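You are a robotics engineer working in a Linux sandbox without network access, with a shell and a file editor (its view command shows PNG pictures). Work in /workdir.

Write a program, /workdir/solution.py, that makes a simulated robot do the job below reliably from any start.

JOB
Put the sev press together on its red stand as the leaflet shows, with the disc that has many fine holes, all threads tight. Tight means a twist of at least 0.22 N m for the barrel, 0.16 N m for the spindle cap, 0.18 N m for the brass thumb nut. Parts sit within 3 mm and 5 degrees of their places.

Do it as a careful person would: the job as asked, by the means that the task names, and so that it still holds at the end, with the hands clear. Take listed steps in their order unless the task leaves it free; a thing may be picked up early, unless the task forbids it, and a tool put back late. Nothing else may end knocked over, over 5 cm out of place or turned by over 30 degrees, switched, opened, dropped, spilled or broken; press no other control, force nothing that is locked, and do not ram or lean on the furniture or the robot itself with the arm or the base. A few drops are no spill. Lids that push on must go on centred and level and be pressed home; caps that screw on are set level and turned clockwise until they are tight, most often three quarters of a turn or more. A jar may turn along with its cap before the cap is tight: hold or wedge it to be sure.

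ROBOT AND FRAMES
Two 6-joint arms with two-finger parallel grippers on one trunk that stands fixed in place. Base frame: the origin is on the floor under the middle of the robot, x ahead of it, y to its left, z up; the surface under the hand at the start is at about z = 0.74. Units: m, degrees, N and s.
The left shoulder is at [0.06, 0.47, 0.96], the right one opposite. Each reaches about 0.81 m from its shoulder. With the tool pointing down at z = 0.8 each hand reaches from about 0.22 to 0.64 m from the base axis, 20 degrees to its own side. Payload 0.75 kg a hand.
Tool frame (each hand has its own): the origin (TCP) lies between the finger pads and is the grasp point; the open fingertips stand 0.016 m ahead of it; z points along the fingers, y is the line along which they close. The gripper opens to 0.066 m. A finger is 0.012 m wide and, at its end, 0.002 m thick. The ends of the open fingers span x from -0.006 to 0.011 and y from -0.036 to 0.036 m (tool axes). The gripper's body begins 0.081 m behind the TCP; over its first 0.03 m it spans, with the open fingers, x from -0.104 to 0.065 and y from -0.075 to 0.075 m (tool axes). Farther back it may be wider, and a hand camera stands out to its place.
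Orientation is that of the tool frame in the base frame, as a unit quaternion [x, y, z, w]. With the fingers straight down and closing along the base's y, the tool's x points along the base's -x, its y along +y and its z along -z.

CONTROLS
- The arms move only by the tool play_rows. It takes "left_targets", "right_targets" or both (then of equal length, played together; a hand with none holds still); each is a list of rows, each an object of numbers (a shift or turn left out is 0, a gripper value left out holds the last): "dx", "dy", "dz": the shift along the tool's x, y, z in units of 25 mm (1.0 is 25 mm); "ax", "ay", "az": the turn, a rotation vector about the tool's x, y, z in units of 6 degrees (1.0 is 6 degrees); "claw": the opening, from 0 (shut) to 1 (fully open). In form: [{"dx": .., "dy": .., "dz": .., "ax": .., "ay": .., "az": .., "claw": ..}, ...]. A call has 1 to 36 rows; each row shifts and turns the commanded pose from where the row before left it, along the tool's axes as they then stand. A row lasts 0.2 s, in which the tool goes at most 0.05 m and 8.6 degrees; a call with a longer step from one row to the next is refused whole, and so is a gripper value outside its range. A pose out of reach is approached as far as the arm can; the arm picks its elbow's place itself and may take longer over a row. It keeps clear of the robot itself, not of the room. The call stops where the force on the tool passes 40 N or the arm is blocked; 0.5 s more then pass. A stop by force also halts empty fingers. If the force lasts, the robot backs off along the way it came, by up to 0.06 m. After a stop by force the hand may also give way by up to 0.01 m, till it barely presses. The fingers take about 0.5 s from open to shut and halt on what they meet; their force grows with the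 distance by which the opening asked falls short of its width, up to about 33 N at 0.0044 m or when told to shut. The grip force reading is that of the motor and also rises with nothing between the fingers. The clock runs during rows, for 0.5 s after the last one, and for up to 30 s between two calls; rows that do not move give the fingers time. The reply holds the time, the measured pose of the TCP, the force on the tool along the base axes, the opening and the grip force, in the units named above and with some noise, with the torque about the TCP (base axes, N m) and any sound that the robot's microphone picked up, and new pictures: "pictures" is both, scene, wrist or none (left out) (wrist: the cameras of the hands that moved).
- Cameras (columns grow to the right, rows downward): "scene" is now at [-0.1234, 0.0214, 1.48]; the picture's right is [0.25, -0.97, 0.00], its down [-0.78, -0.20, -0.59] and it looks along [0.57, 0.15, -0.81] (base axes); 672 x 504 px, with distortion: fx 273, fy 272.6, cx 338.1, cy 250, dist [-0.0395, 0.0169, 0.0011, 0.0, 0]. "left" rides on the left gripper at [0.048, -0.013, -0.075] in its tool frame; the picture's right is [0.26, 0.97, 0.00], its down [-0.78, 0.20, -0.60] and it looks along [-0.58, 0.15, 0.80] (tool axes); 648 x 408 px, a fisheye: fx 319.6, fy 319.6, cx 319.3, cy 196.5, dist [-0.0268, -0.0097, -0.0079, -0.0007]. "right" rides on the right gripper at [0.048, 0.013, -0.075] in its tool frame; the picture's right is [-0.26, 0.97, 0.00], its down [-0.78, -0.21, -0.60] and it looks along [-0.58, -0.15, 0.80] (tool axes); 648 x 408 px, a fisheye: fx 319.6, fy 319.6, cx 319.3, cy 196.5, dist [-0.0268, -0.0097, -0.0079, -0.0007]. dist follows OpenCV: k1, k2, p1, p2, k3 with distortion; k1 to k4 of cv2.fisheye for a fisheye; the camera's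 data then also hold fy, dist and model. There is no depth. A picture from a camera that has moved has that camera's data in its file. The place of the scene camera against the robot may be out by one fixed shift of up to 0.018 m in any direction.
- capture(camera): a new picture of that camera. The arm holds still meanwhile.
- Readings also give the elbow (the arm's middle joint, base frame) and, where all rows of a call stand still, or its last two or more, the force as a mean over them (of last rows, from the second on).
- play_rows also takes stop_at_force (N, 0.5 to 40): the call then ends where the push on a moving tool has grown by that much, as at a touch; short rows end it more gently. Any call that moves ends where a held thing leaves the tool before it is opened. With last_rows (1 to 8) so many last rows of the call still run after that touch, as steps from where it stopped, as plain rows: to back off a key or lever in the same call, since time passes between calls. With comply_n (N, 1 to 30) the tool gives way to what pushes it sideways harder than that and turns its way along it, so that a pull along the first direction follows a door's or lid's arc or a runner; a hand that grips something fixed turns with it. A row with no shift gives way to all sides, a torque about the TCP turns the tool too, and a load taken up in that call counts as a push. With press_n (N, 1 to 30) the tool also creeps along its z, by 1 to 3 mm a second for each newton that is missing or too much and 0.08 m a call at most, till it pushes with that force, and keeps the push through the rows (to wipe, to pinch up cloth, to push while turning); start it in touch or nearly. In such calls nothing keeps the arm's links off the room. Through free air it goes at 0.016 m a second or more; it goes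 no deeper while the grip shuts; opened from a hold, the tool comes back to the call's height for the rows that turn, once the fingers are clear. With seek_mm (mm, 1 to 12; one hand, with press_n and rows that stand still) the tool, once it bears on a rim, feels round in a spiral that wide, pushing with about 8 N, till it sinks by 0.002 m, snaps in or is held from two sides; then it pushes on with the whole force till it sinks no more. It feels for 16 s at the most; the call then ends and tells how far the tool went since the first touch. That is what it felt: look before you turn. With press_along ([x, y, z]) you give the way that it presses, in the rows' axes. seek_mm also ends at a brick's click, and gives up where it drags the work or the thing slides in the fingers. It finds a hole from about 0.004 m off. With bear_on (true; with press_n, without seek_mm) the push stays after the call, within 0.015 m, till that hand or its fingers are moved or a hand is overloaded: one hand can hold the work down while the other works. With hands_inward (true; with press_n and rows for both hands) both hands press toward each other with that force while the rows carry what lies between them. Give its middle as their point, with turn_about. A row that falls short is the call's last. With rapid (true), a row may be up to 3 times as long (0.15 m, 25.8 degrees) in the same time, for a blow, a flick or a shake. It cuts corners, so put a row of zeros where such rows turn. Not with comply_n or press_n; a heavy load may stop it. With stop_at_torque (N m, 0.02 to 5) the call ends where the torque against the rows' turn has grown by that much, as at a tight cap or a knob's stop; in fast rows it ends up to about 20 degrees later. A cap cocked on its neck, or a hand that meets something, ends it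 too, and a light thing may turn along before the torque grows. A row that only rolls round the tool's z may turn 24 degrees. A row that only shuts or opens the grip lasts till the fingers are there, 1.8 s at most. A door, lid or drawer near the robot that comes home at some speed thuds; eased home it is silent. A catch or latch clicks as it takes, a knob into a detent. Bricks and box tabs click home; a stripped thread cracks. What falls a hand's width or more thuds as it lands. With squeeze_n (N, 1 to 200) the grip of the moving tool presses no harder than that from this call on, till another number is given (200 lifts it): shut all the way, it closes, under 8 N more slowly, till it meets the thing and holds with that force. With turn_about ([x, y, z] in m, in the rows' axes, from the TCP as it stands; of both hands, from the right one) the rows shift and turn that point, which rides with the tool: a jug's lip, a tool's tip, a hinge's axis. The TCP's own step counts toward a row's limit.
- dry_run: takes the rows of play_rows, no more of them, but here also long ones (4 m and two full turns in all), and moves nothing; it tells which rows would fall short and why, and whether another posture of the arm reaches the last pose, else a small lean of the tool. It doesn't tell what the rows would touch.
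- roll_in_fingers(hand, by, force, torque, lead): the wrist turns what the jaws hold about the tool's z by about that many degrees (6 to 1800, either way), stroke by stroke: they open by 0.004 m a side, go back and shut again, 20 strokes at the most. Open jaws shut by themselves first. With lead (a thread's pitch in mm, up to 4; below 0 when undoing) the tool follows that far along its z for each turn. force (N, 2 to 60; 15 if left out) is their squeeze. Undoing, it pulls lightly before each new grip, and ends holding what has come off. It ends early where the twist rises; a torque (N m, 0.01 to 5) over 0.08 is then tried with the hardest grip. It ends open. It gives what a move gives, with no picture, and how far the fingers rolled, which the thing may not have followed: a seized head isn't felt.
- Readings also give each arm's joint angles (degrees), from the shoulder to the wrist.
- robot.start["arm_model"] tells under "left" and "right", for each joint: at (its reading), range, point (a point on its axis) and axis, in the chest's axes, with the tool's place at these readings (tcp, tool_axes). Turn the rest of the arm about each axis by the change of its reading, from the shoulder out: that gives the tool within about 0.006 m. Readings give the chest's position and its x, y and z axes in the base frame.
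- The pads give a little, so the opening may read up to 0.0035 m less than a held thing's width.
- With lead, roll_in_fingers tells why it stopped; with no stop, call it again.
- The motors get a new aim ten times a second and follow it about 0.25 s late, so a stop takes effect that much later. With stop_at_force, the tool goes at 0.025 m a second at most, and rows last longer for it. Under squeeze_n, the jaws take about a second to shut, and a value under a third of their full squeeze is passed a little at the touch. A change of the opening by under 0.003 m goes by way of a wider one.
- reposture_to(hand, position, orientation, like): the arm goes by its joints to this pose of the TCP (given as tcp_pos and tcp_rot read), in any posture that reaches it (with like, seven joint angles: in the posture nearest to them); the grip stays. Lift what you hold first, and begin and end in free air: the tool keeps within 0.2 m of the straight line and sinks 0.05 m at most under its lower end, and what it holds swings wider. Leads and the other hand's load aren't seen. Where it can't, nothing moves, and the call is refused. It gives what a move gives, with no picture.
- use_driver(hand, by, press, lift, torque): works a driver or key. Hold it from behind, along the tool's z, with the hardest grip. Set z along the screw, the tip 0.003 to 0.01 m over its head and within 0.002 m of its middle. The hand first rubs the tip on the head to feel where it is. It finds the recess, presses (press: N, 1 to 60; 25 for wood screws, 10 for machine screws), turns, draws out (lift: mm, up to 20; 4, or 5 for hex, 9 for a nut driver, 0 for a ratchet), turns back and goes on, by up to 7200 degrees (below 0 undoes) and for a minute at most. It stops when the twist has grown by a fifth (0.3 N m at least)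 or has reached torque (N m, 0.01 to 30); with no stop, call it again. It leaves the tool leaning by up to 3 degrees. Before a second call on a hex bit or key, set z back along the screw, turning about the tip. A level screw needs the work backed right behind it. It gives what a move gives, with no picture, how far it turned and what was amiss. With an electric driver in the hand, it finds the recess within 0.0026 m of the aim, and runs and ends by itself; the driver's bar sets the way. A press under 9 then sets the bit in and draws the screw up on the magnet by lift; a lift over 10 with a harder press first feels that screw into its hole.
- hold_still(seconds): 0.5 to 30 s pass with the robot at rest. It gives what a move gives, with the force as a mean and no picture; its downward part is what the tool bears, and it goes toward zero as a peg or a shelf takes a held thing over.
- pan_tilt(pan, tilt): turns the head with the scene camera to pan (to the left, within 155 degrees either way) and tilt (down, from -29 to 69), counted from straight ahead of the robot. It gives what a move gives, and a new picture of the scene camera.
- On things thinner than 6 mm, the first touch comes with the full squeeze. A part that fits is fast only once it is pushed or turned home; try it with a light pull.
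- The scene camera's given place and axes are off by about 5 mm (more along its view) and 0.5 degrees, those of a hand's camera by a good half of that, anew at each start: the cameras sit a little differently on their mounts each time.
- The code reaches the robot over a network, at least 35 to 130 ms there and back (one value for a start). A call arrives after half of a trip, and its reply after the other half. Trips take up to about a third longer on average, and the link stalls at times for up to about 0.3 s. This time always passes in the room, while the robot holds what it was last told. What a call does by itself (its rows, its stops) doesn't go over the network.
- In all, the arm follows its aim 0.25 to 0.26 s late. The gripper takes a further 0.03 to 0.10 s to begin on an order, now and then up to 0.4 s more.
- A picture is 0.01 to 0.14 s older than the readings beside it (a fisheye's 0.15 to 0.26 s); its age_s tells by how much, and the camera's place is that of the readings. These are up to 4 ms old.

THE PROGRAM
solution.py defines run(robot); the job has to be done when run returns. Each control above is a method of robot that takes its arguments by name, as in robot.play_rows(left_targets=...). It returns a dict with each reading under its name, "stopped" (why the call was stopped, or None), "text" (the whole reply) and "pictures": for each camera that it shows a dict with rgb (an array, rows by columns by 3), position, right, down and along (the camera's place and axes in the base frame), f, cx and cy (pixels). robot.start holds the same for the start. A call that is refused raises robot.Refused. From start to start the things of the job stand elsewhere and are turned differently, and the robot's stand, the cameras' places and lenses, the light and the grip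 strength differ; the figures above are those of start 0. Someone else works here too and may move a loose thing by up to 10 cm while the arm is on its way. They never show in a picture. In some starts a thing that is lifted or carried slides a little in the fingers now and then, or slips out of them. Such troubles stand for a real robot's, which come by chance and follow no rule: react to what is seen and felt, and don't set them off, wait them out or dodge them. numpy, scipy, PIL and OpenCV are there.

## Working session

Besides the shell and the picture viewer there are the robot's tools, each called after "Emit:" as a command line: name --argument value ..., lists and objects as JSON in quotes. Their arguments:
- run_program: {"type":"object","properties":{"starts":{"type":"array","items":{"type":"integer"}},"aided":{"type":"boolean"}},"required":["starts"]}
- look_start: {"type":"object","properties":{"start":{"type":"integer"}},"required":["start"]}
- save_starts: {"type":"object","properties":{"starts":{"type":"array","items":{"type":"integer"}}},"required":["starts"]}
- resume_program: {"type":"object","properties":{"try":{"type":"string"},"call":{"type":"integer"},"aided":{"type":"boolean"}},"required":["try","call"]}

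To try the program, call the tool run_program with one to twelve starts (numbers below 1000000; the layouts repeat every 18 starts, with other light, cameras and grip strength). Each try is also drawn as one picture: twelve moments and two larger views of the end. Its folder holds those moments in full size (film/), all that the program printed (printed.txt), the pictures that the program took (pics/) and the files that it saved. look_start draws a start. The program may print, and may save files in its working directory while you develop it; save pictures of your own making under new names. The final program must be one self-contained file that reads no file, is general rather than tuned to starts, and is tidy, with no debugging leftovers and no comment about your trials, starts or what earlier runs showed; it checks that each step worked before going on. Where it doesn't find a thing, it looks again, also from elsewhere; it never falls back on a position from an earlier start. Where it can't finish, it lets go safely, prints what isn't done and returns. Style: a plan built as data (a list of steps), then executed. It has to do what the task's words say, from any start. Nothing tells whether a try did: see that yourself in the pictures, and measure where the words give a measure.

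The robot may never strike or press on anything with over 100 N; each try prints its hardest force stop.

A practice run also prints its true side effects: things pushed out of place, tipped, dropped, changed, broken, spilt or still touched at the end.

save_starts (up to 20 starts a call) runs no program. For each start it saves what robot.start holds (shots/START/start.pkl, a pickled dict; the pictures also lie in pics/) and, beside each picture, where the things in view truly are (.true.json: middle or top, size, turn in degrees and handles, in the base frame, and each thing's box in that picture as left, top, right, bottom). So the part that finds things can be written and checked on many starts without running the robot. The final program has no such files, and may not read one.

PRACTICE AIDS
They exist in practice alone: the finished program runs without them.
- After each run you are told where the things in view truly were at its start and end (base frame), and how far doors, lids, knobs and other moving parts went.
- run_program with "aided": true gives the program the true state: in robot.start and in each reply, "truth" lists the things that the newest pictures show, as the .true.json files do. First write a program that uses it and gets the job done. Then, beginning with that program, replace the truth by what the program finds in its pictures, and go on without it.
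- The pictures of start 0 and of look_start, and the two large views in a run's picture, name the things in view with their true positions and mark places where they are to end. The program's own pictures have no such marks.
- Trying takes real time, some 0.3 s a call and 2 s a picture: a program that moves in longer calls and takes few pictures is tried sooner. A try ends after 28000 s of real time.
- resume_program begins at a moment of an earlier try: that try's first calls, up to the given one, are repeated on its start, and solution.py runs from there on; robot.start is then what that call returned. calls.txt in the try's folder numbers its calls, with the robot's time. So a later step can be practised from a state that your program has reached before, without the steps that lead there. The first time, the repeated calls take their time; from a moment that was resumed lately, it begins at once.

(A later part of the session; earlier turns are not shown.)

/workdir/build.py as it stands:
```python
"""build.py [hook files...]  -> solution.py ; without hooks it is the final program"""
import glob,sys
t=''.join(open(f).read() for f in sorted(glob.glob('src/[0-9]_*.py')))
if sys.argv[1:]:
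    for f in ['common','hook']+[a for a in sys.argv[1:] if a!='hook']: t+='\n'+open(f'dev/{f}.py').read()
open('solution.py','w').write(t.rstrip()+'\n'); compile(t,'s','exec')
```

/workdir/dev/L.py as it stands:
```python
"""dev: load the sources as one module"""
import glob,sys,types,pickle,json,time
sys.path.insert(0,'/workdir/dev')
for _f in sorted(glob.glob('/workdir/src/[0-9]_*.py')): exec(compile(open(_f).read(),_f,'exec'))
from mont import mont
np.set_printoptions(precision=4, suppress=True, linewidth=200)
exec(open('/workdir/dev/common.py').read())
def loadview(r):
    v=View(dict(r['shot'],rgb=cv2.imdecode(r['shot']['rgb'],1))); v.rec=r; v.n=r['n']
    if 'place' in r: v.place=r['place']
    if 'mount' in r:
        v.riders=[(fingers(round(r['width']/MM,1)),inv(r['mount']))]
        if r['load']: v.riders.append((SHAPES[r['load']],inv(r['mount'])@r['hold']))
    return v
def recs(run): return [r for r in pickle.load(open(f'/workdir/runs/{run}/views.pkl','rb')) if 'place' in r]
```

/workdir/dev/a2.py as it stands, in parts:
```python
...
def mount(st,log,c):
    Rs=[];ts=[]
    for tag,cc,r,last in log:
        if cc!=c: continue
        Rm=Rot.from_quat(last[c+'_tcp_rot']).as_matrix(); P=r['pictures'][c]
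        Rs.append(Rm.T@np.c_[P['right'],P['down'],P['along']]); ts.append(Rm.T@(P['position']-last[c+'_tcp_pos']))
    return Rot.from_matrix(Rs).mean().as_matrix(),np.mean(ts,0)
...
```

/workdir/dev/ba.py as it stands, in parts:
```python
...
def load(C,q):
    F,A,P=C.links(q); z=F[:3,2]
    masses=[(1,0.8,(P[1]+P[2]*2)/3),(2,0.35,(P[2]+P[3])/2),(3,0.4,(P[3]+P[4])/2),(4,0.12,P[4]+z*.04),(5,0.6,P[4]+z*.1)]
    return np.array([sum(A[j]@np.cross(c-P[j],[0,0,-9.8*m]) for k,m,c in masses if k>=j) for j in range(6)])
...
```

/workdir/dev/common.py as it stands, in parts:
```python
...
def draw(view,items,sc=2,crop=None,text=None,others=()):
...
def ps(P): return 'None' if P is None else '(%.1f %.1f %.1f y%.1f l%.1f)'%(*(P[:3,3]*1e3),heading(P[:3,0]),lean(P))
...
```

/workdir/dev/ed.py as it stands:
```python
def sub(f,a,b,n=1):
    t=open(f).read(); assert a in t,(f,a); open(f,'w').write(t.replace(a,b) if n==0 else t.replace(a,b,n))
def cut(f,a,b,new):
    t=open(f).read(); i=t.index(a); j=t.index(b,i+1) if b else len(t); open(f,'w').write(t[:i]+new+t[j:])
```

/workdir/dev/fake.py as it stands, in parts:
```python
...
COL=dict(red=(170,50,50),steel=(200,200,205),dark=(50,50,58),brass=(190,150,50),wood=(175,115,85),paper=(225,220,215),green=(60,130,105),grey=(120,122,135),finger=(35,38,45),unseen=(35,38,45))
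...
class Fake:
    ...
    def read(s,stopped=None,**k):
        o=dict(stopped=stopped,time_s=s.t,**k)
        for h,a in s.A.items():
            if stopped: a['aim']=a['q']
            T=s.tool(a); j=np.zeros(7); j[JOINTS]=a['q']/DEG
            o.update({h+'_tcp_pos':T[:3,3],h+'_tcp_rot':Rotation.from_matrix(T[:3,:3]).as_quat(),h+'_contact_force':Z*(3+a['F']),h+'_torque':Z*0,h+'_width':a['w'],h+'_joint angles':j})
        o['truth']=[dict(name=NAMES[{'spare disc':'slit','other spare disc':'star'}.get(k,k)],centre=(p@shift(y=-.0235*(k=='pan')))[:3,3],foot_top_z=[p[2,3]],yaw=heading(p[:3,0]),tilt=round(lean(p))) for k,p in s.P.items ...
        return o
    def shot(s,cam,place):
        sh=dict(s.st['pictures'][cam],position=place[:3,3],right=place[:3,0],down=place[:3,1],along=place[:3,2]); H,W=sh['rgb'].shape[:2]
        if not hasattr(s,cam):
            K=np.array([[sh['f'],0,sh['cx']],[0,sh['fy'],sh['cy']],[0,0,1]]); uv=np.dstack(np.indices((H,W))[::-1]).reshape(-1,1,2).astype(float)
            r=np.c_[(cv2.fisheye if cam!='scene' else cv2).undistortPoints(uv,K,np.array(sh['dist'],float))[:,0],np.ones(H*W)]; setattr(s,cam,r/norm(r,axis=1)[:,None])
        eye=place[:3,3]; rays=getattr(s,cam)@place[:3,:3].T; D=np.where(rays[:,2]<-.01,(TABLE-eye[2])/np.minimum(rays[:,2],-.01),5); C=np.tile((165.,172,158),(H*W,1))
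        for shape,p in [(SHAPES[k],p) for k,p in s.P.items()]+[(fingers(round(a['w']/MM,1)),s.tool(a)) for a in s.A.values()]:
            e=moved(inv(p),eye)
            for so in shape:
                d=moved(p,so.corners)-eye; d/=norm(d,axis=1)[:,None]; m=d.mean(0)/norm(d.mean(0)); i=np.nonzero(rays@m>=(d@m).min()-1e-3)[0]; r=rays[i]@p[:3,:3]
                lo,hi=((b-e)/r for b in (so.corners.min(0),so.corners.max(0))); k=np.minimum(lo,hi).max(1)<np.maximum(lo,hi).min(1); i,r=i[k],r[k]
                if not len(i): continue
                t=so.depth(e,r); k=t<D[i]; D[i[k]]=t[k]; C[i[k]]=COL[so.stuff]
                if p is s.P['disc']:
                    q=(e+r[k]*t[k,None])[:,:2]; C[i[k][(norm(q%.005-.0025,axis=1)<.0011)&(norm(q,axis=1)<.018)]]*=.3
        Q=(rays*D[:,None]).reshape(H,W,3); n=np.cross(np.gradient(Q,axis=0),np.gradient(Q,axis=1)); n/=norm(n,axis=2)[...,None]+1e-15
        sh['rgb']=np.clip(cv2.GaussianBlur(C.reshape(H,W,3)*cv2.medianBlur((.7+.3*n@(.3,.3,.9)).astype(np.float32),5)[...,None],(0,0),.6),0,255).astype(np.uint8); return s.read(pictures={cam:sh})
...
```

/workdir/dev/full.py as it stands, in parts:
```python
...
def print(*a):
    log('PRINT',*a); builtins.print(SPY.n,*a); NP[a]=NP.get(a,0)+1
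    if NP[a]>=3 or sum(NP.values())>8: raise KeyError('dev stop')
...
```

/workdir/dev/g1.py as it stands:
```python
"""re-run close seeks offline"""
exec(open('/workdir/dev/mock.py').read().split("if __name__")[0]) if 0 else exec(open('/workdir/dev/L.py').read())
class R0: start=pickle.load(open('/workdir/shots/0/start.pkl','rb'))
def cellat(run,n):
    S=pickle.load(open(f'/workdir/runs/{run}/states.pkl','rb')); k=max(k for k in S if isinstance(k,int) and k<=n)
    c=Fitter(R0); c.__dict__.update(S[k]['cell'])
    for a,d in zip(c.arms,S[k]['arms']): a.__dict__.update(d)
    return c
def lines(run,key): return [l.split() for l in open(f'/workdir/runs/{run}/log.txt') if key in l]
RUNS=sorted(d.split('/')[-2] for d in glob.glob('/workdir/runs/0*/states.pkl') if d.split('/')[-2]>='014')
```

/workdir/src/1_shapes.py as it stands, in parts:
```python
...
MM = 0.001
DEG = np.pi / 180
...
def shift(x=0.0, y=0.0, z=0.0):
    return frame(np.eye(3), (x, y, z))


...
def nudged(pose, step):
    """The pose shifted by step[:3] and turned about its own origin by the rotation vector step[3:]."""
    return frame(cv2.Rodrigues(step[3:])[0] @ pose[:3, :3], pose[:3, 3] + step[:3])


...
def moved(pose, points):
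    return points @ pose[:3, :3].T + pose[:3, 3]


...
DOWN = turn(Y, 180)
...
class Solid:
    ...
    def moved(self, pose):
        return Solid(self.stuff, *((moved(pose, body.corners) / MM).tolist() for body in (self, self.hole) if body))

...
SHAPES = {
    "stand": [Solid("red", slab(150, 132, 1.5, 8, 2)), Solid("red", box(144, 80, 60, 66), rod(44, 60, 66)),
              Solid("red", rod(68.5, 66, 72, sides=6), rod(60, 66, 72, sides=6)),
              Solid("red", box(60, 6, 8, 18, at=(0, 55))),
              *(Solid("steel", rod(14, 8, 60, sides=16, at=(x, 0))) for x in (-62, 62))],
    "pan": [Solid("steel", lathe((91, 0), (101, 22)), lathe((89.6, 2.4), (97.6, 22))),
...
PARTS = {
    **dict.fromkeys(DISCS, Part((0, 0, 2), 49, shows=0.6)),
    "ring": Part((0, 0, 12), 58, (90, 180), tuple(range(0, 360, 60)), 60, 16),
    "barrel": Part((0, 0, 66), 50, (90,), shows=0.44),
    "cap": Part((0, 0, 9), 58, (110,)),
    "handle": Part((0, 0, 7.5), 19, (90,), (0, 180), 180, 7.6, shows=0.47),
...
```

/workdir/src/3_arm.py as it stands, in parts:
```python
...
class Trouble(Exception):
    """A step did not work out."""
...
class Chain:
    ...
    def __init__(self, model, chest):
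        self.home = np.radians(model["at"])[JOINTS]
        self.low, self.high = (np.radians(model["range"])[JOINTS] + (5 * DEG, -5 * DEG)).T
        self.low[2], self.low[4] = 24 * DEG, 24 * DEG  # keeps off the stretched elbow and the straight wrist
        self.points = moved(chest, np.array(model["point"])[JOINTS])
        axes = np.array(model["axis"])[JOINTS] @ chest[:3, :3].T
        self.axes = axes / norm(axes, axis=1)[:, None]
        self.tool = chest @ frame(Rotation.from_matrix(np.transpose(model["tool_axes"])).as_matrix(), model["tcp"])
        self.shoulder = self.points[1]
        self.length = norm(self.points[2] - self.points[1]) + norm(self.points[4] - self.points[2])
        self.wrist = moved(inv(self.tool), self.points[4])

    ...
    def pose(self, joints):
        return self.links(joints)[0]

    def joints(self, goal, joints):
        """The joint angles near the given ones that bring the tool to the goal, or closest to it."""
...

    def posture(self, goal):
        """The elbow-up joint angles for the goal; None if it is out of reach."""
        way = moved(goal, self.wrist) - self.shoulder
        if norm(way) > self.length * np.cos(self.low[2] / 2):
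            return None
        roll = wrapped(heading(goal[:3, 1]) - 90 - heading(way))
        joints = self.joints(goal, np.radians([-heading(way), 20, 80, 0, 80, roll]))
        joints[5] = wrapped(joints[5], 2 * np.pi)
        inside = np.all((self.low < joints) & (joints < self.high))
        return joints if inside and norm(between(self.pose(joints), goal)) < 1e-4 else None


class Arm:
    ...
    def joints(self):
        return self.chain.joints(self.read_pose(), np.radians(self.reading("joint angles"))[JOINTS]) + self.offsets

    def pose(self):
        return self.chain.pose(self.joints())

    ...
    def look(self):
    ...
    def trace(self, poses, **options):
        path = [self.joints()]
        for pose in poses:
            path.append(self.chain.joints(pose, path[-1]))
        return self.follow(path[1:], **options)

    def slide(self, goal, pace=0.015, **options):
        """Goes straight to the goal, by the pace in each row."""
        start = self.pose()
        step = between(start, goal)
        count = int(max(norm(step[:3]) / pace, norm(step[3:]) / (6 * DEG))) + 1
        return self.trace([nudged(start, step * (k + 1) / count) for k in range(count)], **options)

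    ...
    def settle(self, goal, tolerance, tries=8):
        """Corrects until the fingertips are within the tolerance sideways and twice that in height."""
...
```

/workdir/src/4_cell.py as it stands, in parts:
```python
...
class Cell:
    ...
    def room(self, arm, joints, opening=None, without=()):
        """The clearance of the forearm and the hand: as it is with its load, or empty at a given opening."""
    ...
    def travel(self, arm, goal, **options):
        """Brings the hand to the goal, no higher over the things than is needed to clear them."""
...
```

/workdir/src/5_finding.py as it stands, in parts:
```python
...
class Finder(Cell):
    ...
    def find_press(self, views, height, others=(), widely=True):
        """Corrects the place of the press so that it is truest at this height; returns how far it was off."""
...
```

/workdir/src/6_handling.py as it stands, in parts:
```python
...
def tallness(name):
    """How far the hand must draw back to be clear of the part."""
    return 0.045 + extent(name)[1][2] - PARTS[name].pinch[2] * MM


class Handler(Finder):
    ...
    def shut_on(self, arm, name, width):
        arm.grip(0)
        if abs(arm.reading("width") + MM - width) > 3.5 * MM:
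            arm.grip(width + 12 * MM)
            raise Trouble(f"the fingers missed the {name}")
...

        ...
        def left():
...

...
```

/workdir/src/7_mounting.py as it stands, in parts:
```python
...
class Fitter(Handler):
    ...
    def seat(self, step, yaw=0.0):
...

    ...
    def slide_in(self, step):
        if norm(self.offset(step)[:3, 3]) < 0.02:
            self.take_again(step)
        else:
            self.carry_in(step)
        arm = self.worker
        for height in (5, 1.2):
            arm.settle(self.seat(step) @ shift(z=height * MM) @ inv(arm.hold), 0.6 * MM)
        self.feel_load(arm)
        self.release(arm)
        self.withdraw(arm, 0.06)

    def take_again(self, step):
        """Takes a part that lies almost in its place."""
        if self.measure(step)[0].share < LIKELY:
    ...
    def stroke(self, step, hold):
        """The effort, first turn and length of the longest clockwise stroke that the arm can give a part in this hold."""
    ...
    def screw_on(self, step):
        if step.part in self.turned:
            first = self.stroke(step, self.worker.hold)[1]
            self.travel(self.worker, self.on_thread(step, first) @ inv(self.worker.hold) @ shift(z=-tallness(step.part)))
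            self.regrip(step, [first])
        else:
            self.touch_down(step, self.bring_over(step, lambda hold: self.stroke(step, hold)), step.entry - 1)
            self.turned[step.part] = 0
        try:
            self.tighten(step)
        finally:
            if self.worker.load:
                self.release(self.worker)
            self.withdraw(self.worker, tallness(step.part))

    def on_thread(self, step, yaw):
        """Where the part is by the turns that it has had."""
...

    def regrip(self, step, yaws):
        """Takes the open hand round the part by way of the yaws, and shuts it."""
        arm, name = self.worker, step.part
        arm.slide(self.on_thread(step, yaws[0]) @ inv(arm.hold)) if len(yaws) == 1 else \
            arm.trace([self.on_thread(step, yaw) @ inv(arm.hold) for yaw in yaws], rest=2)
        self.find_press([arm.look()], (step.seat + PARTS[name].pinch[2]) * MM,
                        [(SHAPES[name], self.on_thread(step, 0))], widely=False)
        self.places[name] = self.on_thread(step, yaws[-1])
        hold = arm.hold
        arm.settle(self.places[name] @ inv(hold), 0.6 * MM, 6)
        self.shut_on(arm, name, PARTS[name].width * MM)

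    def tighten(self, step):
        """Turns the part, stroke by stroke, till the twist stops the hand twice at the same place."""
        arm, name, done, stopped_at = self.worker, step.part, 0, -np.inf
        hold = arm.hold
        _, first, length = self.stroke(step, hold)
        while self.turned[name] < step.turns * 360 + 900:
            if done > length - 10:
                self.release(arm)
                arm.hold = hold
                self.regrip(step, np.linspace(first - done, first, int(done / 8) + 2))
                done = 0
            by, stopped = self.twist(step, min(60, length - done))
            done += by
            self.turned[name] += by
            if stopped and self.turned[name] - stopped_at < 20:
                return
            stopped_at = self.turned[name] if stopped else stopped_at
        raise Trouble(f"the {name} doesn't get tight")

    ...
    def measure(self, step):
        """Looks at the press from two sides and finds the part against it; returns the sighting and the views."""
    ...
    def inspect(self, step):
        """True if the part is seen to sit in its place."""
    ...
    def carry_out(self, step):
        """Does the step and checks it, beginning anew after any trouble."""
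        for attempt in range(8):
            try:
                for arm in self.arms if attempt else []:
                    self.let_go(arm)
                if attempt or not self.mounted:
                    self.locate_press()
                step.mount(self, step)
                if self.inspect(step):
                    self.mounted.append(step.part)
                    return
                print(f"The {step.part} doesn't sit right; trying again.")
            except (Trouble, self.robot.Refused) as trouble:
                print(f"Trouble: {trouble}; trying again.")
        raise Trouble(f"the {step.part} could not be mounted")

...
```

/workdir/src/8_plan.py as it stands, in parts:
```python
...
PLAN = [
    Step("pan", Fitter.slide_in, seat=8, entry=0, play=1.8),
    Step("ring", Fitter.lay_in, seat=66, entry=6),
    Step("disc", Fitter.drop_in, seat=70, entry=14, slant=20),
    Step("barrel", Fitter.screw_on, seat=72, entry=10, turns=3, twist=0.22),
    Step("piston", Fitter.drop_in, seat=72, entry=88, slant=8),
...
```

```bash
cd /workdir && grep "INSPECT piston\|inhand piston" runs/015_start3[23]/log.txt | cut -c1-150; export OPENBLAS_NUM_THREADS=1; cat > /tmp/t.py <<'EOF'
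exec(open('/workdir/dev/g1.py').read())
ims=[]
for run in ('015_start32','015_start33'):
    R=recs(run)
    for l in lines(run,'INSPECT piston')[:1]:
        n=int(l[0]); c=cellat(run,n); rs=[r for r in R if r['n']<=n][-2:]; V=[loadview(r) for r in rs]
        c.close_views=lambda *a:V
        f,_=c.measure(PLAN[4]); print(f.share,f.due,ps(inv(c.places['stand'])@f.pose))
        ims+=[draw(v,[(SHAPES['piston'][1:],f.pose)],3,(450,450),None,[(SHAPES['barrel'],c.places['barrel'])]) for v in V]
cv2.imwrite('/tmp/s.png',np.hstack(ims))
EOF
python3 /tmp/t.py
```

```text
runs/015_start32/log.txt:385 723s inhand piston [-0.0 0.4 -0.0 | 0.0 -0.0 -0.6] 0.82 (194.5 321.1 27.9 y-178.6 l0.2) true (196.1 321.2 27.0 y-112.0 t0
runs/015_start32/log.txt:387 728s inhand piston [0.2 0.1 -0.0 | -0.0 -0.0 0.6] 0.69 (1.4 -3.1 181.1 y-140.3 l0.5) true (0.8 -3.0 179.0 y-73.0 t1) w 0.
runs/015_start32/log.txt:389 730s inhand piston [0.0 0.1 -0.0 | -0.0 -0.0 0.9] 0.75 (-1.0 0.5 170.2 y-140.9 l0.3) true (-0.9 1.1 169.0 y-73.0 t0) w 0.
runs/015_start32/log.txt:408 755s INSPECT piston False 0.24 (0.0 0.0 72.0 y-139.9 l0.0) true (0.0 0.0 72.0 y-71.0 t0)
runs/015_start33/log.txt:384 802s inhand piston [0.7 -1.2 -0.0 | -0.0 -0.0 1.3] 0.66 (-12.5 -346.7 26.1 y-39.4 l0.9) true (-14.4 -347.2 26.0 y0.0 t1) 
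runs/015_start33/log.txt:386 806s inhand piston [0.1 -0.1 -0.0 | -0.0 -0.0 0.1] 0.76 (-102.6 -144.7 29.1 y-4.3 l0.5) true (-103.1 -144.1 28.0 y36.0 t1
runs/015_start33/log.txt:414 850s inhand piston [-1.3 -0.2 -0.1 | -0.0 0.0 0.0] 0.63 (-99.9 -144.1 35.6 y-32.9 l0.5) true (-100.3 -143.5 34.0 y36.0 t0
runs/015_start33/log.txt:416 855s inhand piston [-0.4 0.6 0.1 | 0.0 -0.0 -0.0] 0.71 (-1.2 1.7 184.7 y-20.1 l0.3) true (-3.4 2.2 184.0 y51.0 t1) w 0.01
runs/015_start33/log.txt:418 857s inhand piston [0.1 0.1 0.1 | 0.0 -0.0 -0.0] 0.63 (0.1 -0.2 169.8 y-19.6 l0.2) true (-2.2 0.3 170.0 y51.0 t0) w 0.012
runs/015_start33/log.txt:441 882s INSPECT piston False 0.19 (-0.0 0.0 72.0 y-20.0 l0.0) true (-1.4 -0.3 72.0 y51.0 t0)
0.8514417352231557 11.462731292697068 (0.6 -0.1 72.0 y-178.7 l0.0)
0.8554194526999606 11.833119581775534 (-0.6 0.4 71.9 y-38.5 l0.0)
```

View /tmp/s.png

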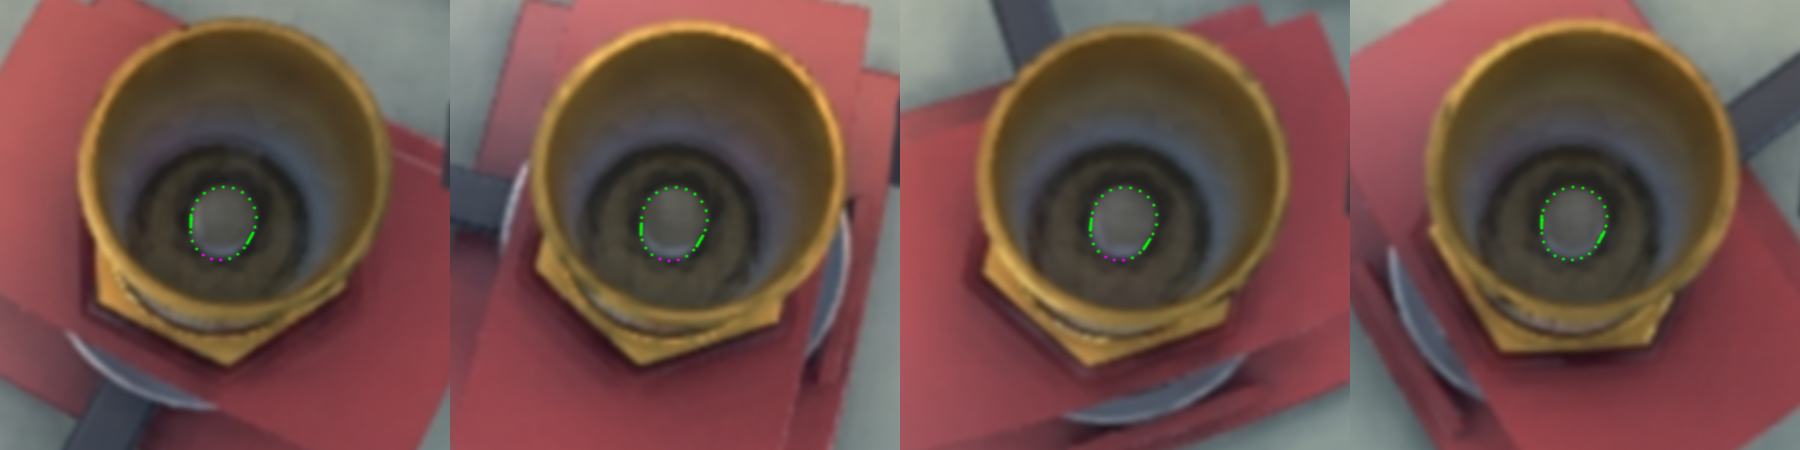

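```bash
cd /workdir && cat > /tmp/e.py <<'EOF'
exec(open('dev/ed.py').read())
sub('dev/fake.py',"C[i[k]]=COL[so.stuff]\n","C[i[k]]=COL[so.stuff] if so is not SHAPES['piston'][1] and so is not SHAPES['cap'][4] else (130,130,140)\n")
f='src/7_mounting.py'
sub(f,'''                step.mount(self, step)
                if self.inspect(step):
                    self.mounted.append(step.part)
                    return
                print(f"The {step.part} doesn't sit right; trying again.")
''','''                step.mount(self, step)
                if self.inspect(step) or step.part != "pan" and self.inspect(step):
                    self.mounted.append(step.part)
                    return
                print(f"The {step.part} doesn't sit right; trying again.")
''')
EOF
python3 /tmp/e.py; python3 build.py full; export OPENBLAS_NUM_THREADS=1; (python3 dev/fake.py 5 & python3 dev/fake.py 12; wait) 2>&1 | tail -30; grep "MEASURE\|SQUARE" runs/fake5/log.txt runs/fake12/log.txt | cut -c1-170 | grep -v "pan\|ring\|disc\|barrel"
```

```text
434 Trouble: the left arm has no clear way; trying again.
443 Trouble: a pose is out of the left arm's reach; trying again.
449 Trouble: a pose is out of the left arm's reach; trying again.
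455 Trouble: a pose is out of the left arm's reach; trying again.
    print(f"Trouble: {trouble}; trying again.")
    ~~~~~^^^^^^^^^^^^^^^^^^^^^^^^^^^^^^^^^^^^^^
  File "/workdir/solution.py", line 1897, in print
    if NP[a]>=3 or sum(NP.values())>8: raise KeyError('dev stop')
                                       ^^^^^^^^^^^^^^^^^^^^^^^^^^
KeyError: 'dev stop'

fake 12.0 cpu 153 handle(362.6 -116.2 -205.8 y159.0 l0.0) nut(129.8 -49.3 -221.6 y91.0 l0.0)
546 The sev press is put together.
fake 5.0 cpu 167 
runs/fake5/log.txt:304 501s MEASURE piston 0.85/11 (-0.0 0.0 71.9 y100.2 l0.0) true (0.0 0.0 72.0 y11.3 t0) 
runs/fake5/log.txt:403 687s MEASURE cap 0.85/162 (0.1 0.2 147.8 y33.1 l0.0) true (-0.1 0.2 148.0 y99.8 t0) 
runs/fake5/log.txt:407 695s SQUARE (0.0 -0.0 148.0 y101.1 l0.0) (-0.1 0.2 148.0 y99.8 t0)
runs/fake5/log.txt:475 790s MEASURE handle 0.94/183 (0.3 -0.1 214.4 y-168.8 l0.0) true (0.0 0.0 214.8 y11.2 t0) 
runs/fake5/log.txt:546 939s MEASURE nut 0.86/42 (-0.5 -0.1 225.8 y152.1 l0.0) true (-0.5 -0.0 225.6 y-60.9 t0) 
runs/fake12/log.txt:336 563s MEASURE piston 0.83/10 (0.1 0.1 72.0 y100.3 l0.0) true (0.0 0.0 72.0 y25.6 t0) 
```

```bash
cd /workdir && grep -n -B6 -A6 "no clear way" runs/fake12/log.txt | cut -c1-190 | head -30; cat dev/mock.py
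```

```text
175-427 735s twist 60/956 False (0.4 -0.4 148.4 y134.3 l0.1) P 6.7 Tz 0.0 true (-0.3 -0.8 148.4 y166.2 t0) (428.0 60.0 740.0 y-93.0 l0.0)
176-428 738s twist 60/1016 False (-0.2 0.2 148.1 y74.3 l0.1) P 6.7 Tz 0.0 true (-0.7 0.1 148.1 y106.2 t0) (428.0 60.0 740.0 y-93.0 l0.0)
177-429 741s   stopped: torque
178-429 741s twist 5/1076 True (-0.2 0.2 148.0 y69.3 l0.0) P 8.4 Tz 0.0 true (-0.7 0.2 148.0 y101.2 t0) (428.0 60.0 740.0 y-93.0 l0.0)
179-430 744s   stopped: torque
180-430 744s twist 5/1081 True (0.0 0.0 148.0 y64.3 l0.0) P 6.7 Tz 0.0 true (-0.5 0.0 148.0 y96.2 t0) (428.0 60.0 740.0 y-93.0 l0.0)
181:434 755s PRINT Trouble: the left arm has no clear way; trying again.
182-443 781s press 2 0.76/474 [0.2 -0.2 0.0 | -0.0 0.0 -0.1] true (428.0 60.0 740.0 y-93.0 l0.0)
183-443 781s PRINT Trouble: a pose is out of the left arm's reach; trying again.
184-449 794s press 2 0.77/479 [-0.1 -0.0 -0.0 | 0.0 -0.0 -0.1] true (428.0 60.0 740.0 y-93.0 l0.0)
185-449 794s PRINT Trouble: a pose is out of the left arm's reach; trying again.
186-455 805s press 2 0.75/474 [0.1 0.0 -0.0 | -0.0 0.0 -0.0] true (428.0 60.0 740.0 y-93.0 l0.0)
187-455 805s PRINT Trouble: a pose is out of the left arm's reach; trying again.
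"""offline planning check with true layouts"""
exec(open('/workdir/dev/L.py').read())
class R: Refused=RuntimeError
def cell(s):
    r=R(); r.start=pickle.load(open(f'/workdir/shots/{s}/start.pkl','rb')); c=Fitter(r); T=[]
    for f in glob.glob(f'/workdir/shots/{s}/pics/*.true.json'):
        t=json.load(open(f)); T+=t if isinstance(t,list) else t['things']
    for run in glob.glob(f'/workdir/runs/011_start{s+18}'): T+=recs(run.split('/')[-1])[-3]['truth']
    for k in SHAPES:
        j={'spare disc':'slit','other spare disc':'star'}.get(k,k); p=tpose(T,j)
        if p is not None:
            t=[t for t in T if t['name']==NAMES[j]][0]
            if t['tilt']>45: p=p@next(rests(k,[180 if t['tilt']>150 else 90]))
            elif t['tilt']: p[2,3]=t['centre'][2]-.007
            c.places[k]=p
    return c
if __name__=='__main__':
  for s in map(int,sys.argv[1:]):
    c=cell(s); out=[]; t0=time.process_time()
    def pick(g): out.append(f'{g.arm.side[0].upper()}{g.kind[0]}/{g.effort:.1f}'); g.arm.load,g.arm.hold=g.name,g.hold; c.places.pop(g.name)
    def lay(a,goal): c.places[a.load]=goal if not 1<lean(goal)<80 else shift(*middle(a.load,goal)[:2],c.floors(goal[None,:3,3])[0])@turn(Z,heading(goal[:3,0])); out.append('>(%.2f,%.2f,l%.0f)'%(*goal[:2,3],lean(goal))); a.load=None
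    c.pick=pick; c.lay_down=lay; c.locate=lambda n:None
    for st in PLAN:
        out.append('| '+st.part)
        f={'pan':lambda h:c.way_in(st,h),'ring':lambda h:c.from_above(st,h,range(0,360,60)),'handle':lambda h:c.from_above(st,h,range(0,360,90))}.get(st.part,(lambda h:c.stroke(st,h)) if st.twist else (lambda h:c.from_above(st,h,range(0,360,20))))
        try:
            c.fetch(st.part,lambda h:f(h)[0]); r=f(c.worker.hold); out.append('=%.1f'%r[0]+(' %.0f'%r[2] if st.twist else ' w%.0f,%.0f'%(r[1][0][0,3]*1e3,heading(r[1][0][:3,0])) if st.part=='pan' else ''))
        except Trouble as e: out.append('FAIL '+str(e))
        c.worker.load=None; c.places[st.part]=c.seat(st); c.mounted.append(st.part)
    print(s,'%.0fs'%(time.process_time()-t0),'' if 'leaflet' in c.places else 'noleaf',' '.join(out).replace('0.','.'),flush=True)
```

```bash
cd /workdir && cat > /tmp/t.py <<'EOF'
exec(open('/workdir/dev/g1.py').read())
c=cellat('fake12',434); C=pickle.load(open('runs/fake12/calls.pkl','rb')); c.places['cap']=c.seat(PLAN[5])
for n,k,a,o in C[428:436]:
    c.readings.update(o); print(n,k,ps(inv(c.places['stand'])@c.left.pose()@DOWN),(c.left.joints()/DEG).round(),c.room(c.left,c.left.joints()))
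    if n==434: print([round(c.room(c.left,c.left.joints()+k*np.radians([0,-5,0,0,5,0]))*1e3) for k in range(9)])
print(c.left.chain.low/DEG,c.left.chain.high/DEG)
EOF
python3 /tmp/t.py
```

```text
429 play_rows (2.5 0.6 170.6 y7.3 l0.2) [ 48.  45.  49.  -0.  86. -38.] -0.00022762313737566958
430 play_rows (2.8 0.1 170.6 y2.3 l0.1) [ 48.  45.  49.  -0.  86. -42.] -8.587540746150812e-05
431 play_rows (2.8 0.1 170.6 y2.3 l0.1) [ 48.  45.  49.  -0.  86. -42.] 0.0039026210844496263
432 play_rows (-157.6 -158.2 -93.1 y-86.3 l143.0) [  48.  114.   75.    1. -151.  -42.] -0.2925059767589125
433 play_rows (-173.8 -174.0 -134.0 y-90.2 l156.3) [  48.  130.   44.    1. -150.  -42.] -0.35692886542127983
434 play_rows (-173.8 -174.0 -134.0 y-90.2 l156.3) [  48.  130.   44.    1. -150.  -42.] -0.35692886542127983
[-357, -335, -310, -281, -248, -212, -173, -131, -87]
435 play_rows (-279.7 -279.4 -281.4 y-73.3 l118.8) [  41.  162.   30.   -7. -130.  -42.] -0.42773502626796167
436 play_rows (-279.7 -279.4 -281.4 y-73.3 l118.8) [  41.  162.   30.   -7. -130.  -42.] -0.42773502626796167
[-170.  -99.   24. -170.   24. -170.] [170.  65. 173. 170. 121. 170.]
```

```bash
cd /workdir && cat > /tmp/e.py <<'EOF'
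exec(open('dev/ed.py').read())
f='src/3_arm.py'
sub(f,'''    def posture(self, goal):
        """The elbow-up joint angles for the goal; None if it is out of reach."""
        way = moved(goal, self.wrist) - self.shoulder
        if norm(way) > self.length * np.cos(self.low[2] / 2):
''','''    def within_reach(self, goal):
        """The goal, leant about the fingertips toward the shoulder if the arm is too short for it."""
        for _ in range(120):
            if norm(moved(goal, self.wrist) - self.shoulder) > self.reach - MM:
                axis = np.cross(goal[:3, 2], goal[:3, 3] - self.shoulder)
                goal = nudged(goal, np.r_[0, 0, 0, axis / norm(axis) * DEG / 2])
        return goal

    def posture(self, goal):
        """The elbow-up joint angles for the goal; None if it is out of reach."""
        way = moved(goal, self.wrist) - self.shoulder
        if norm(way) > self.reach:
''')
sub(f,'''        self.wrist = moved(''','''        self.reach = self.length * np.cos(self.low[2] / 2)
        self.wrist = moved(''')
sub(f,'''            path.append(self.chain.joints(pose, path[-1]))
''','''            path.append(self.chain.joints(self.chain.within_reach(pose), path[-1]))
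        if np.abs(np.diff(path, axis=0)).max() > 30 * DEG:
            raise Trouble(f"the {self.side} arm can't follow the way")
''')
f='src/7_mounting.py'
sub(f,'''            first = self.stroke(step, self.worker.hold)[1]
            self.travel(self.worker, self.on_thread(step, first) @ inv(self.worker.hold) @ shift(z=-tallness(step.part)))
            self.regrip(step, [first])
''','''            arm = self.worker
            first = self.stroke(step, arm.hold)[1]
            tool = self.on_thread(step, first) @ inv(arm.hold)
            self.travel(arm, arm.chain.within_reach(tool @ shift(z=-tallness(step.part))))
            arm.slide(tool @ shift(z=-0.025))
            arm.settle(tool @ shift(z=-0.02), MM)
            arm.slide(tool, 0.005, rest=2)
            self.regrip(step, first)
''')
cut(f,'    def regrip(self, step, yaws):','    def tighten','''    def regrip(self, step, yaw):
        """Centres the open hand on the part that sits on its thread, and shuts it."""
        arm, name = self.worker, step.part
        self.find_press([arm.look()], (step.seat + PARTS[name].pinch[2]) * MM,
                        [(SHAPES[name], self.on_thread(step, yaw))], widely=False)
        self.places[name] = self.on_thread(step, yaw)
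        arm.settle(self.places[name] @ inv(arm.hold), 0.6 * MM, 6)
        self.shut_on(arm, name, PARTS[name].width * MM)

''')
sub(f,'''                self.regrip(step, np.linspace(first - done, first, int(done / 8) + 2))
''','''                way_back = np.linspace(first - done, first, int(done / 8) + 2)
                arm.trace([self.on_thread(step, yaw) @ inv(hold) for yaw in way_back], rest=2)
                self.regrip(step, first)
''')
EOF
python3 /tmp/e.py; python3 build.py full; export OPENBLAS_NUM_THREADS=1; (python3 dev/fake.py 2 & python3 dev/fake.py 12; wait) 2>&1 | tail -30
```

```text
662 The sev press is put together.
fake 2.0 cpu 180 
601 The sev press is put together.
fake 12.0 cpu 182 
```

Emit:
run_program --starts '[41,42,38,48,52,49]' --aided true

```text
start 41: the program ran to its end; ended at 1241 s after 619 calls; force stops 0; side effects: none; picture: runs/016_start41/film.png
truly, at the start (base frame, m): press stand middle [0.427, 0.194, 0.776], turned -90.0 degrees; catch pan middle [0.462, 0.565, 0.755], turned 164.0 degrees; six-sided ring middle [0.389, 0.05, 0.752], turned -90.0 degrees; fine-holed disc middle [0.317, 0.475, 0.759], turned -93.0 degrees; piston middle [0.394, -0.03, 0.76], turned -90.0 degrees; cross handle middle [0.363, -0.101, 0.751], turned -166.0 degrees; barrel middle [0.569, -0.069, 0.784], turned 15.0 degrees; spindle cap middle [0.432, -0.198, 0.784], turned -151.0 degrees; brass thumb nut middle [0.318, 0.192, 0.749], turned -48.0 degrees; grey tray middle [0.389, -0.025, 0.748], turned -90.0 degrees; slit disc middle [0.314, 0.398, 0.759], turned -93.0 degrees; leaflet middle [0.671, 0.194, 0.873], turned -91.0 degrees; green tray middle [0.389, 0.472, 0.749], turned -93.0 degrees; star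 disc middle [0.321, 0.553, 0.759], turned -93.0 degrees
truly, at the end (base frame, m): press stand middle [0.428, 0.194, 0.776], turned -97.0 degrees; catch pan middle [0.404, 0.197, 0.759], turned -96.0 degrees; six-sided ring middle [0.427, 0.193, 0.814], turned -97.0 degrees; cross handle middle [0.427, 0.194, 0.963], turned -13.0 degrees; barrel middle [0.427, 0.193, 0.856], turned -164.0 degrees; spindle cap middle [0.427, 0.193, 0.932], turned 70.0 degrees; brass thumb nut middle [0.318, 0.192, 0.749], turned -48.0 degrees; slit disc middle [0.314, 0.398, 0.759], turned -93.0 degrees; folded yellow t-shirt middle [0.433, -0.509, 0.77], turned -89.0 degrees; folded yellow t-shirt middle [0.437, -0.505, 0.75], turned -91.0 degrees; green tray middle [0.389, 0.472, 0.749], turned -93.0 degrees; grey tray middle [0.388, -0.025, 0.748], turned -90.0 degrees; star disc middle [0.321, 0.553, 0.759], turned -93.0 degrees; blue basket middle [0.664, -0.538, 0.757], turned 0.0 degrees; leaflet middle [0.671, 0.194, 0.873], turned -91.0 degrees
367 Trouble: the cap is no longer where it was; trying again.
539 Trouble: the handle is no longer where it was; trying again.
599 Trouble: the left arm has no clear way; trying again.
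609 Trouble: the left arm has no clear way; trying again.
619 Trouble: the left arm has no clear way; trying again.
arry_out
    print(f"Trouble: {trouble}; trying again.")
    ~~~~~^^^^^^^^^^^^^^^^^^^^^^^^^^^^^^^^^^^^^^
  File "solution.py", line 1912, in print
    if NP[a]>=3 or sum(NP.values())>8: raise KeyError('dev stop')
                                       ^^^^^^^^^^^^^^^^^^^^^^^^^^
KeyError: 'dev stop'

start 42: the program ran to its end; ended at 1205 s after 572 calls; force stops 0; side effects: none; picture: runs/016_start42/film.png
truly, at the start (base frame, m): press stand middle [0.484, 0.169, 0.776], turned -117.0 degrees; catch pan middle [0.5, 0.426, 0.755], turned 118.0 degrees; six-sided ring middle [0.308, 0.083, 0.748], turned -107.0 degrees; fine-holed disc middle [0.367, 0.415, 0.759], turned -90.0 degrees; piston middle [0.371, -0.125, 0.76], turned -82.0 degrees; cross handle middle [0.306, 0.21, 0.747], turned 86.0 degrees; barrel middle [0.415, -0.017, 0.788], turned -39.0 degrees; spindle cap middle [0.578, -0.244, 0.784], turned 126.0 degrees; brass thumb nut middle [0.467, -0.165, 0.753], turned -32.0 degrees; grey tray middle [0.439, -0.075, 0.748], turned -90.0 degrees; slit disc middle [0.367, 0.337, 0.759], turned -90.0 degrees
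truly, at the end (base frame, m): press stand middle [0.484, 0.169, 0.776], turned -118.0 degrees; catch pan middle [0.462, 0.18, 0.759], turned -118.0 degrees; six-sided ring middle [0.484, 0.169, 0.814], turned -117.0 degrees; cross handle middle [0.306, 0.21, 0.747], turned 86.0 degrees; barrel middle [0.484, 0.169, 0.856], turned 63.0 degrees; spindle cap middle [0.308, 0.081, 0.789], turned -177.0 degrees; brass thumb nut middle [0.467, -0.165, 0.753], turned -32.0 degrees; folded yellow t-shirt middle [0.483, -0.559, 0.77], turned -89.0 degrees; grey tray middle [0.439, -0.075, 0.748], turned -90.0 degrees; folded yellow t-shirt middle [0.487, -0.555, 0.75], turned -91.0 degrees; slit disc middle [0.367, 0.337, 0.759], turned -90.0 degrees; green tray middle [0.439, 0.415, 0.749], turned -90.0 degrees; star disc middle [0.367, 0.493, 0.759], turned -90.0 degrees
110 The pan doesn't sit right; trying again.
480 Trouble: the cap is not to be found; trying again.
502 Trouble: the cap is not to be found; trying again.
572 Trouble: the cap is not to be found; trying again.
arry_out
    print(f"Trouble: {trouble}; trying again.")
    ~~~~~^^^^^^^^^^^^^^^^^^^^^^^^^^^^^^^^^^^^^^
  File "solution.py", line 1912, in print
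    if NP[a]>=3 or sum(NP.values())>8: raise KeyError('dev stop')
                                       ^^^^^^^^^^^^^^^^^^^^^^^^^^
KeyError: 'dev stop'

start 38: the program ran to its end; ended at 756 s after 379 calls; force stops 0; side effects: none; picture: runs/016_start38/film.png
truly, at the start (base frame, m): press stand middle [0.52, 0.144, 0.776], turned -92.0 degrees; catch pan middle [0.529, 0.482, 0.755], turned 157.0 degrees; six-sided ring middle [0.367, 0.154, 0.748], turned 174.0 degrees; fine-holed disc middle [0.417, 0.383, 0.759], turned -84.0 degrees; piston middle [0.642, -0.181, 0.756], turned -104.0 degrees; cross handle middle [0.417, -0.166, 0.756], turned -20.0 degrees; barrel middle [0.492, -0.038, 0.788], turned 112.0 degrees; spindle cap middle [0.562, -0.294, 0.784], turned 136.0 degrees; brass thumb nut middle [0.537, -0.19, 0.753], turned 33.0 degrees; grey tray middle [0.489, -0.125, 0.748], turned -90.0 degrees; slit disc middle [0.425, 0.306, 0.759], turned -84.0 degrees; green tray middle [0.489, 0.391, 0.749], turned -84.0 degrees; star disc middle [0.409, 0.461, 0.759], turned -84.0 degrees
truly, at the end (base frame, m): press stand middle [0.52, 0.143, 0.776], turned -92.0 degrees; catch pan middle [0.497, 0.144, 0.759], turned -92.0 degrees; six-sided ring middle [0.505, 0.168, 0.842], turned -152.0 degrees; fine-holed disc middle [0.506, 0.166, 0.843], turned -160.0 degrees; piston middle [0.642, -0.181, 0.756], turned -104.0 degrees; cross handle middle [0.417, -0.166, 0.756], turned -20.0 degrees; barrel middle [0.485, 0.205, 0.833], turned -152.0 degrees; spindle cap middle [0.562, -0.294, 0.784], turned 136.0 degrees; brass thumb nut middle [0.537, -0.19, 0.753], turned 33.0 degrees; slit disc middle [0.425, 0.305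, 0.759], turned -84.0 degrees; leaflet middle [0.765, 0.093, 0.873], turned -93.0 degrees; green tray middle [0.489, 0.391, 0.749], turned -84.0 degrees; grey tray middle [0.489, -0.125, 0.748], turned -90.0 degrees; folded yellow t-shirt middle [0.533, -0.609, 0.77], turned -89.0 degrees; folded yellow t-shirt middle [0.537, -0.605, 0.75], turned -91.0 degrees; star disc middle [0.409, 0.461, 0.759], turned -84.0 degrees
320 Trouble: the barrel slipped out of the fingers; trying again.
334 Trouble: the fingers missed the barrel; trying again.
352 Trouble: the fingers missed the barrel; trying again.
359 Trouble: the press is no longer where it was; trying again.
379 Trouble: the fingers missed the barrel; trying again.
arry_out
    print(f"Trouble: {trouble}; trying again.")
    ~~~~~^^^^^^^^^^^^^^^^^^^^^^^^^^^^^^^^^^^^^^
  File "solution.py", line 1912, in print
    if NP[a]>=3 or sum(NP.values())>8: raise KeyError('dev stop')
                                       ^^^^^^^^^^^^^^^^^^^^^^^^^^
KeyError: 'dev stop'

start 48: the program ran to its end; ended at 515 s after 237 calls; force stops 0; side effects: none; picture: runs/016_start48/film.png
truly, at the start (base frame, m): press stand middle [0.428, 0.059, 0.776], turned -93.0 degrees; catch pan middle [0.444, 0.298, 0.755], turned 90.0 degrees; six-sided ring middle [0.288, 0.077, 0.748], turned -165.0 degrees; fine-holed disc middle [0.305, 0.287, 0.759], turned -74.0 degrees; piston middle [0.421, -0.353, 0.756], turned -132.0 degrees; cross handle middle [0.293, -0.296, 0.756], turned 66.0 degrees; barrel middle [0.448, -0.102, 0.788], turned -18.0 degrees; spindle cap middle [0.433, -0.197, 0.788], turned -166.0 degrees; brass thumb nut middle [0.372, -0.067, 0.753], turned -2.0 degrees; slit disc middle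 [0.326, 0.212, 0.759], turned -74.0 degrees; grey tray middle [0.389, -0.175, 0.748], turned -90.0 degrees; green tray middle [0.374, 0.307, 0.749], turned -74.0 degrees; star disc middle [0.284, 0.363, 0.759], turned -74.0 degrees; leaflet middle [0.673, 0.053, 0.873], turned -102.0 degrees
truly, at the end (base frame, m): press stand middle [0.428, 0.059, 0.776], turned -93.0 degrees; catch pan middle [0.405, 0.059, 0.759], turned -92.0 degrees; six-sided ring middle [0.429, 0.059, 0.814], turned -153.0 degrees; fine-holed disc middle [0.529, 0.36, 0.741], turned -44.0 degrees; piston middle [0.421, -0.353, 0.756], turned -132.0 degrees; cross handle middle [0.293, -0.296, 0.756], turned 66.0 degrees; barrel middle [0.448, -0.102, 0.788], turned -18.0 degrees; spindle cap middle [0.433, -0.197, 0.788], turned -166.0 degrees; brass thumb nut middle [0.372, -0.067, 0.753], turned -2.0 degrees; green tray middle [0.374, 0.307, 0.749], turned -74.0 degrees; star disc middle [0.284, 0.363, 0.759], turned -74.0 degrees; slit disc middle [0.326, 0.212, 0.759], turned -74.0 degrees; folded yellow t-shirt middle [0.433, -0.659, 0.77], turned -89.0 degrees; folded yellow t-shirt middle [0.437, -0.655, 0.75], turned -91.0 degrees; leaflet middle [0.673, 0.053, 0.873], turned -102.0 degrees; blue basket middle [0.664, -0.688, 0.757], turned 0.0 degrees
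120 Trouble: the ring is no longer where it was; trying again.
198 Trouble: the disc sits badly in the fingers; trying again.
217 Trouble: a part lies where no hand can move it from; trying again.
227 Trouble: a part lies where no hand can move it from; trying again.
237 Trouble: a part lies where no hand can move it from; trying again.
arry_out
    print(f"Trouble: {trouble}; trying again.")
    ~~~~~^^^^^^^^^^^^^^^^^^^^^^^^^^^^^^^^^^^^^^
  File "solution.py", line 1912, in print
    if NP[a]>=3 or sum(NP.values())>8: raise KeyError('dev stop')
                                       ^^^^^^^^^^^^^^^^^^^^^^^^^^
KeyError: 'dev stop'

start 52: the program ran to its end; ended at 638 s after 267 calls; force stops 0; side effects: none; picture: runs/016_start52/film.png
truly, at the start (base frame, m): press stand middle [0.376, 0.222, 0.776], turned -120.0 degrees; catch pan middle [0.413, 0.537, 0.755], turned 17.0 degrees; six-sided ring middle [0.538, -0.041, 0.748], turned -180.0 degrees; fine-holed disc middle [0.311, 0.472, 0.759], turned -73.0 degrees; piston middle [0.463, 0.034, 0.76], turned -141.0 degrees; cross handle middle [0.386, -0.015, 0.751], turned 84.0 degrees; barrel middle [0.27, -0.198, 0.784], turned -61.0 degrees; spindle cap middle [0.459, -0.095, 0.788], turned -90.0 degrees; brass thumb nut middle [0.47, -0.199, 0.749], turned -173.0 degrees; grey tray middle [0.389, -0.025, 0.748], turned -90.0 degrees; slit disc middle [0.335, 0.398, 0.759], turned -73.0 degrees; leaflet middle [0.666, 0.254, 0.873], turned -84.0 degrees
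truly, at the end (base frame, m): press stand middle [0.376, 0.221, 0.776], turned -120.0 degrees; catch pan middle [0.355, 0.234, 0.759], turned -120.0 degrees; six-sided ring middle [0.376, 0.221, 0.814], turned -60.0 degrees; fine-holed disc middle [0.365, 0.463, 0.745], turned -72.0 degrees; piston middle [0.462, 0.034, 0.76], turned -141.0 degrees; cross handle middle [0.385, -0.015, 0.751], turned 84.0 degrees; barrel middle [0.27, -0.198, 0.784], turned -61.0 degrees; spindle cap middle [0.457, -0.095, 0.788], turned -90.0 degrees; brass thumb nut middle [0.47, -0.199, 0.749], turned -173.0 degrees; slit disc middle [0.335, 0.398, 0.759], turned -73.0 degrees; green tray middle [0.38, 0.494, 0.749], turned -73.0 degrees; star disc middle [0.288, 0.546, 0.759], turned -73.0 degrees; folded yellow t-shirt middle [0.433, -0.509, 0.77], turned -89.0 degrees; folded yellow t-shirt middle [0.437, -0.505, 0.75], turned -91.0 degrees; leaflet middle [0.666, 0.254, 0.873], turned -84.0 degrees; blue basket middle [0.664, -0.538, 0.757], turned 0.0 degrees
123 Trouble: the fingers met something before they were round the ring; trying again.
228 Trouble: the disc sits badly in the fingers; trying again.
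247 Trouble: a part lies where no hand can move it from; trying again.
257 Trouble: a part lies where no hand can move it from; trying again.
267 Trouble: a part lies where no hand can move it from; trying again.
arry_out
    print(f"Trouble: {trouble}; trying again.")
    ~~~~~^^^^^^^^^^^^^^^^^^^^^^^^^^^^^^^^^^^^^^
  File "solution.py", line 1912, in print
    if NP[a]>=3 or sum(NP.values())>8: raise KeyError('dev stop')
                                       ^^^^^^^^^^^^^^^^^^^^^^^^^^
KeyError: 'dev stop'

start 49: the program ran to its end; ended at 359 s after 149 calls; force stops 0; side effects: none; picture: runs/016_start49/film.png
truly, at the start (base frame, m): press stand middle [0.373, 0.169, 0.776], turned 17.0 degrees; catch pan middle [0.489, 0.467, 0.755], turned 6.0 degrees; six-sided ring middle [0.439, 0.0, 0.752], turned -90.0 degrees; fine-holed disc middle [0.376, 0.425, 0.759], turned -84.0 degrees; piston middle [0.403, -0.156, 0.76], turned 155.0 degrees; cross handle middle [0.309, -0.075, 0.747], turned 85.0 degrees; barrel middle [0.438, -0.245, 0.784], turned -65.0 degrees; spindle cap middle [0.625, -0.13, 0.784], turned -96.0 degrees; brass thumb nut middle [0.507, 0.102, 0.749], turned 167.0 degrees; grey tray middle [0.439, -0.075, 0.748], turned -90.0 degrees; slit disc middle [0.384, 0.347, 0.759], turned -84.0 degrees
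truly, at the end (base frame, m): press stand middle [0.373, 0.169, 0.776], turned 17.0 degrees; catch pan middle [0.381, 0.146, 0.759], turned 18.0 degrees; six-sided ring middle [0.439, 0.0, 0.752], turned -90.0 degrees; fine-holed disc middle [0.376, 0.425, 0.759], turned -84.0 degrees; piston middle [0.403, -0.156, 0.76], turned 155.0 degrees; cross handle middle [0.309, -0.075, 0.747], turned 85.0 degrees; barrel middle [0.438, -0.245, 0.784], turned -65.0 degrees; spindle cap middle [0.625, -0.13, 0.784], turned -96.0 degrees; brass thumb nut middle [0.507, 0.102, 0.749], turned 167.0 degrees; grey tray middle [0.439, -0.075, 0.748], turned -90.0 degrees; folded yellow t-shirt middle [0.483, -0.559, 0.77], turned -89.0 degrees; folded yellow t-shirt middle [0.487, -0.555, 0.75], turned -91.0 degrees; leaflet middle [0.704, 0.149, 0.873], turned -95.0 degrees; slit disc middle [0.384, 0.347, 0.759], turned -84.0 degrees; green tray middle [0.448, 0.432, 0.749], turned -84.0 degrees
119 Trouble: the ring is no longer where it was; trying again.
134 Trouble: the ring is no longer where it was; trying again.
149 Trouble: the ring is no longer where it was; trying again.
arry_out
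    print(f"Trouble: {trouble}; trying again.")
    ~~~~~^^^^^^^^^^^^^^^^^^^^^^^^^^^^^^^^^^^^^^
  File "solution.py", line 1912, in print
    if NP[a]>=3 or sum(NP.values())>8: raise KeyError('dev stop')
                                       ^^^^^^^^^^^^^^^^^^^^^^^^^^
KeyError: 'dev stop'
```

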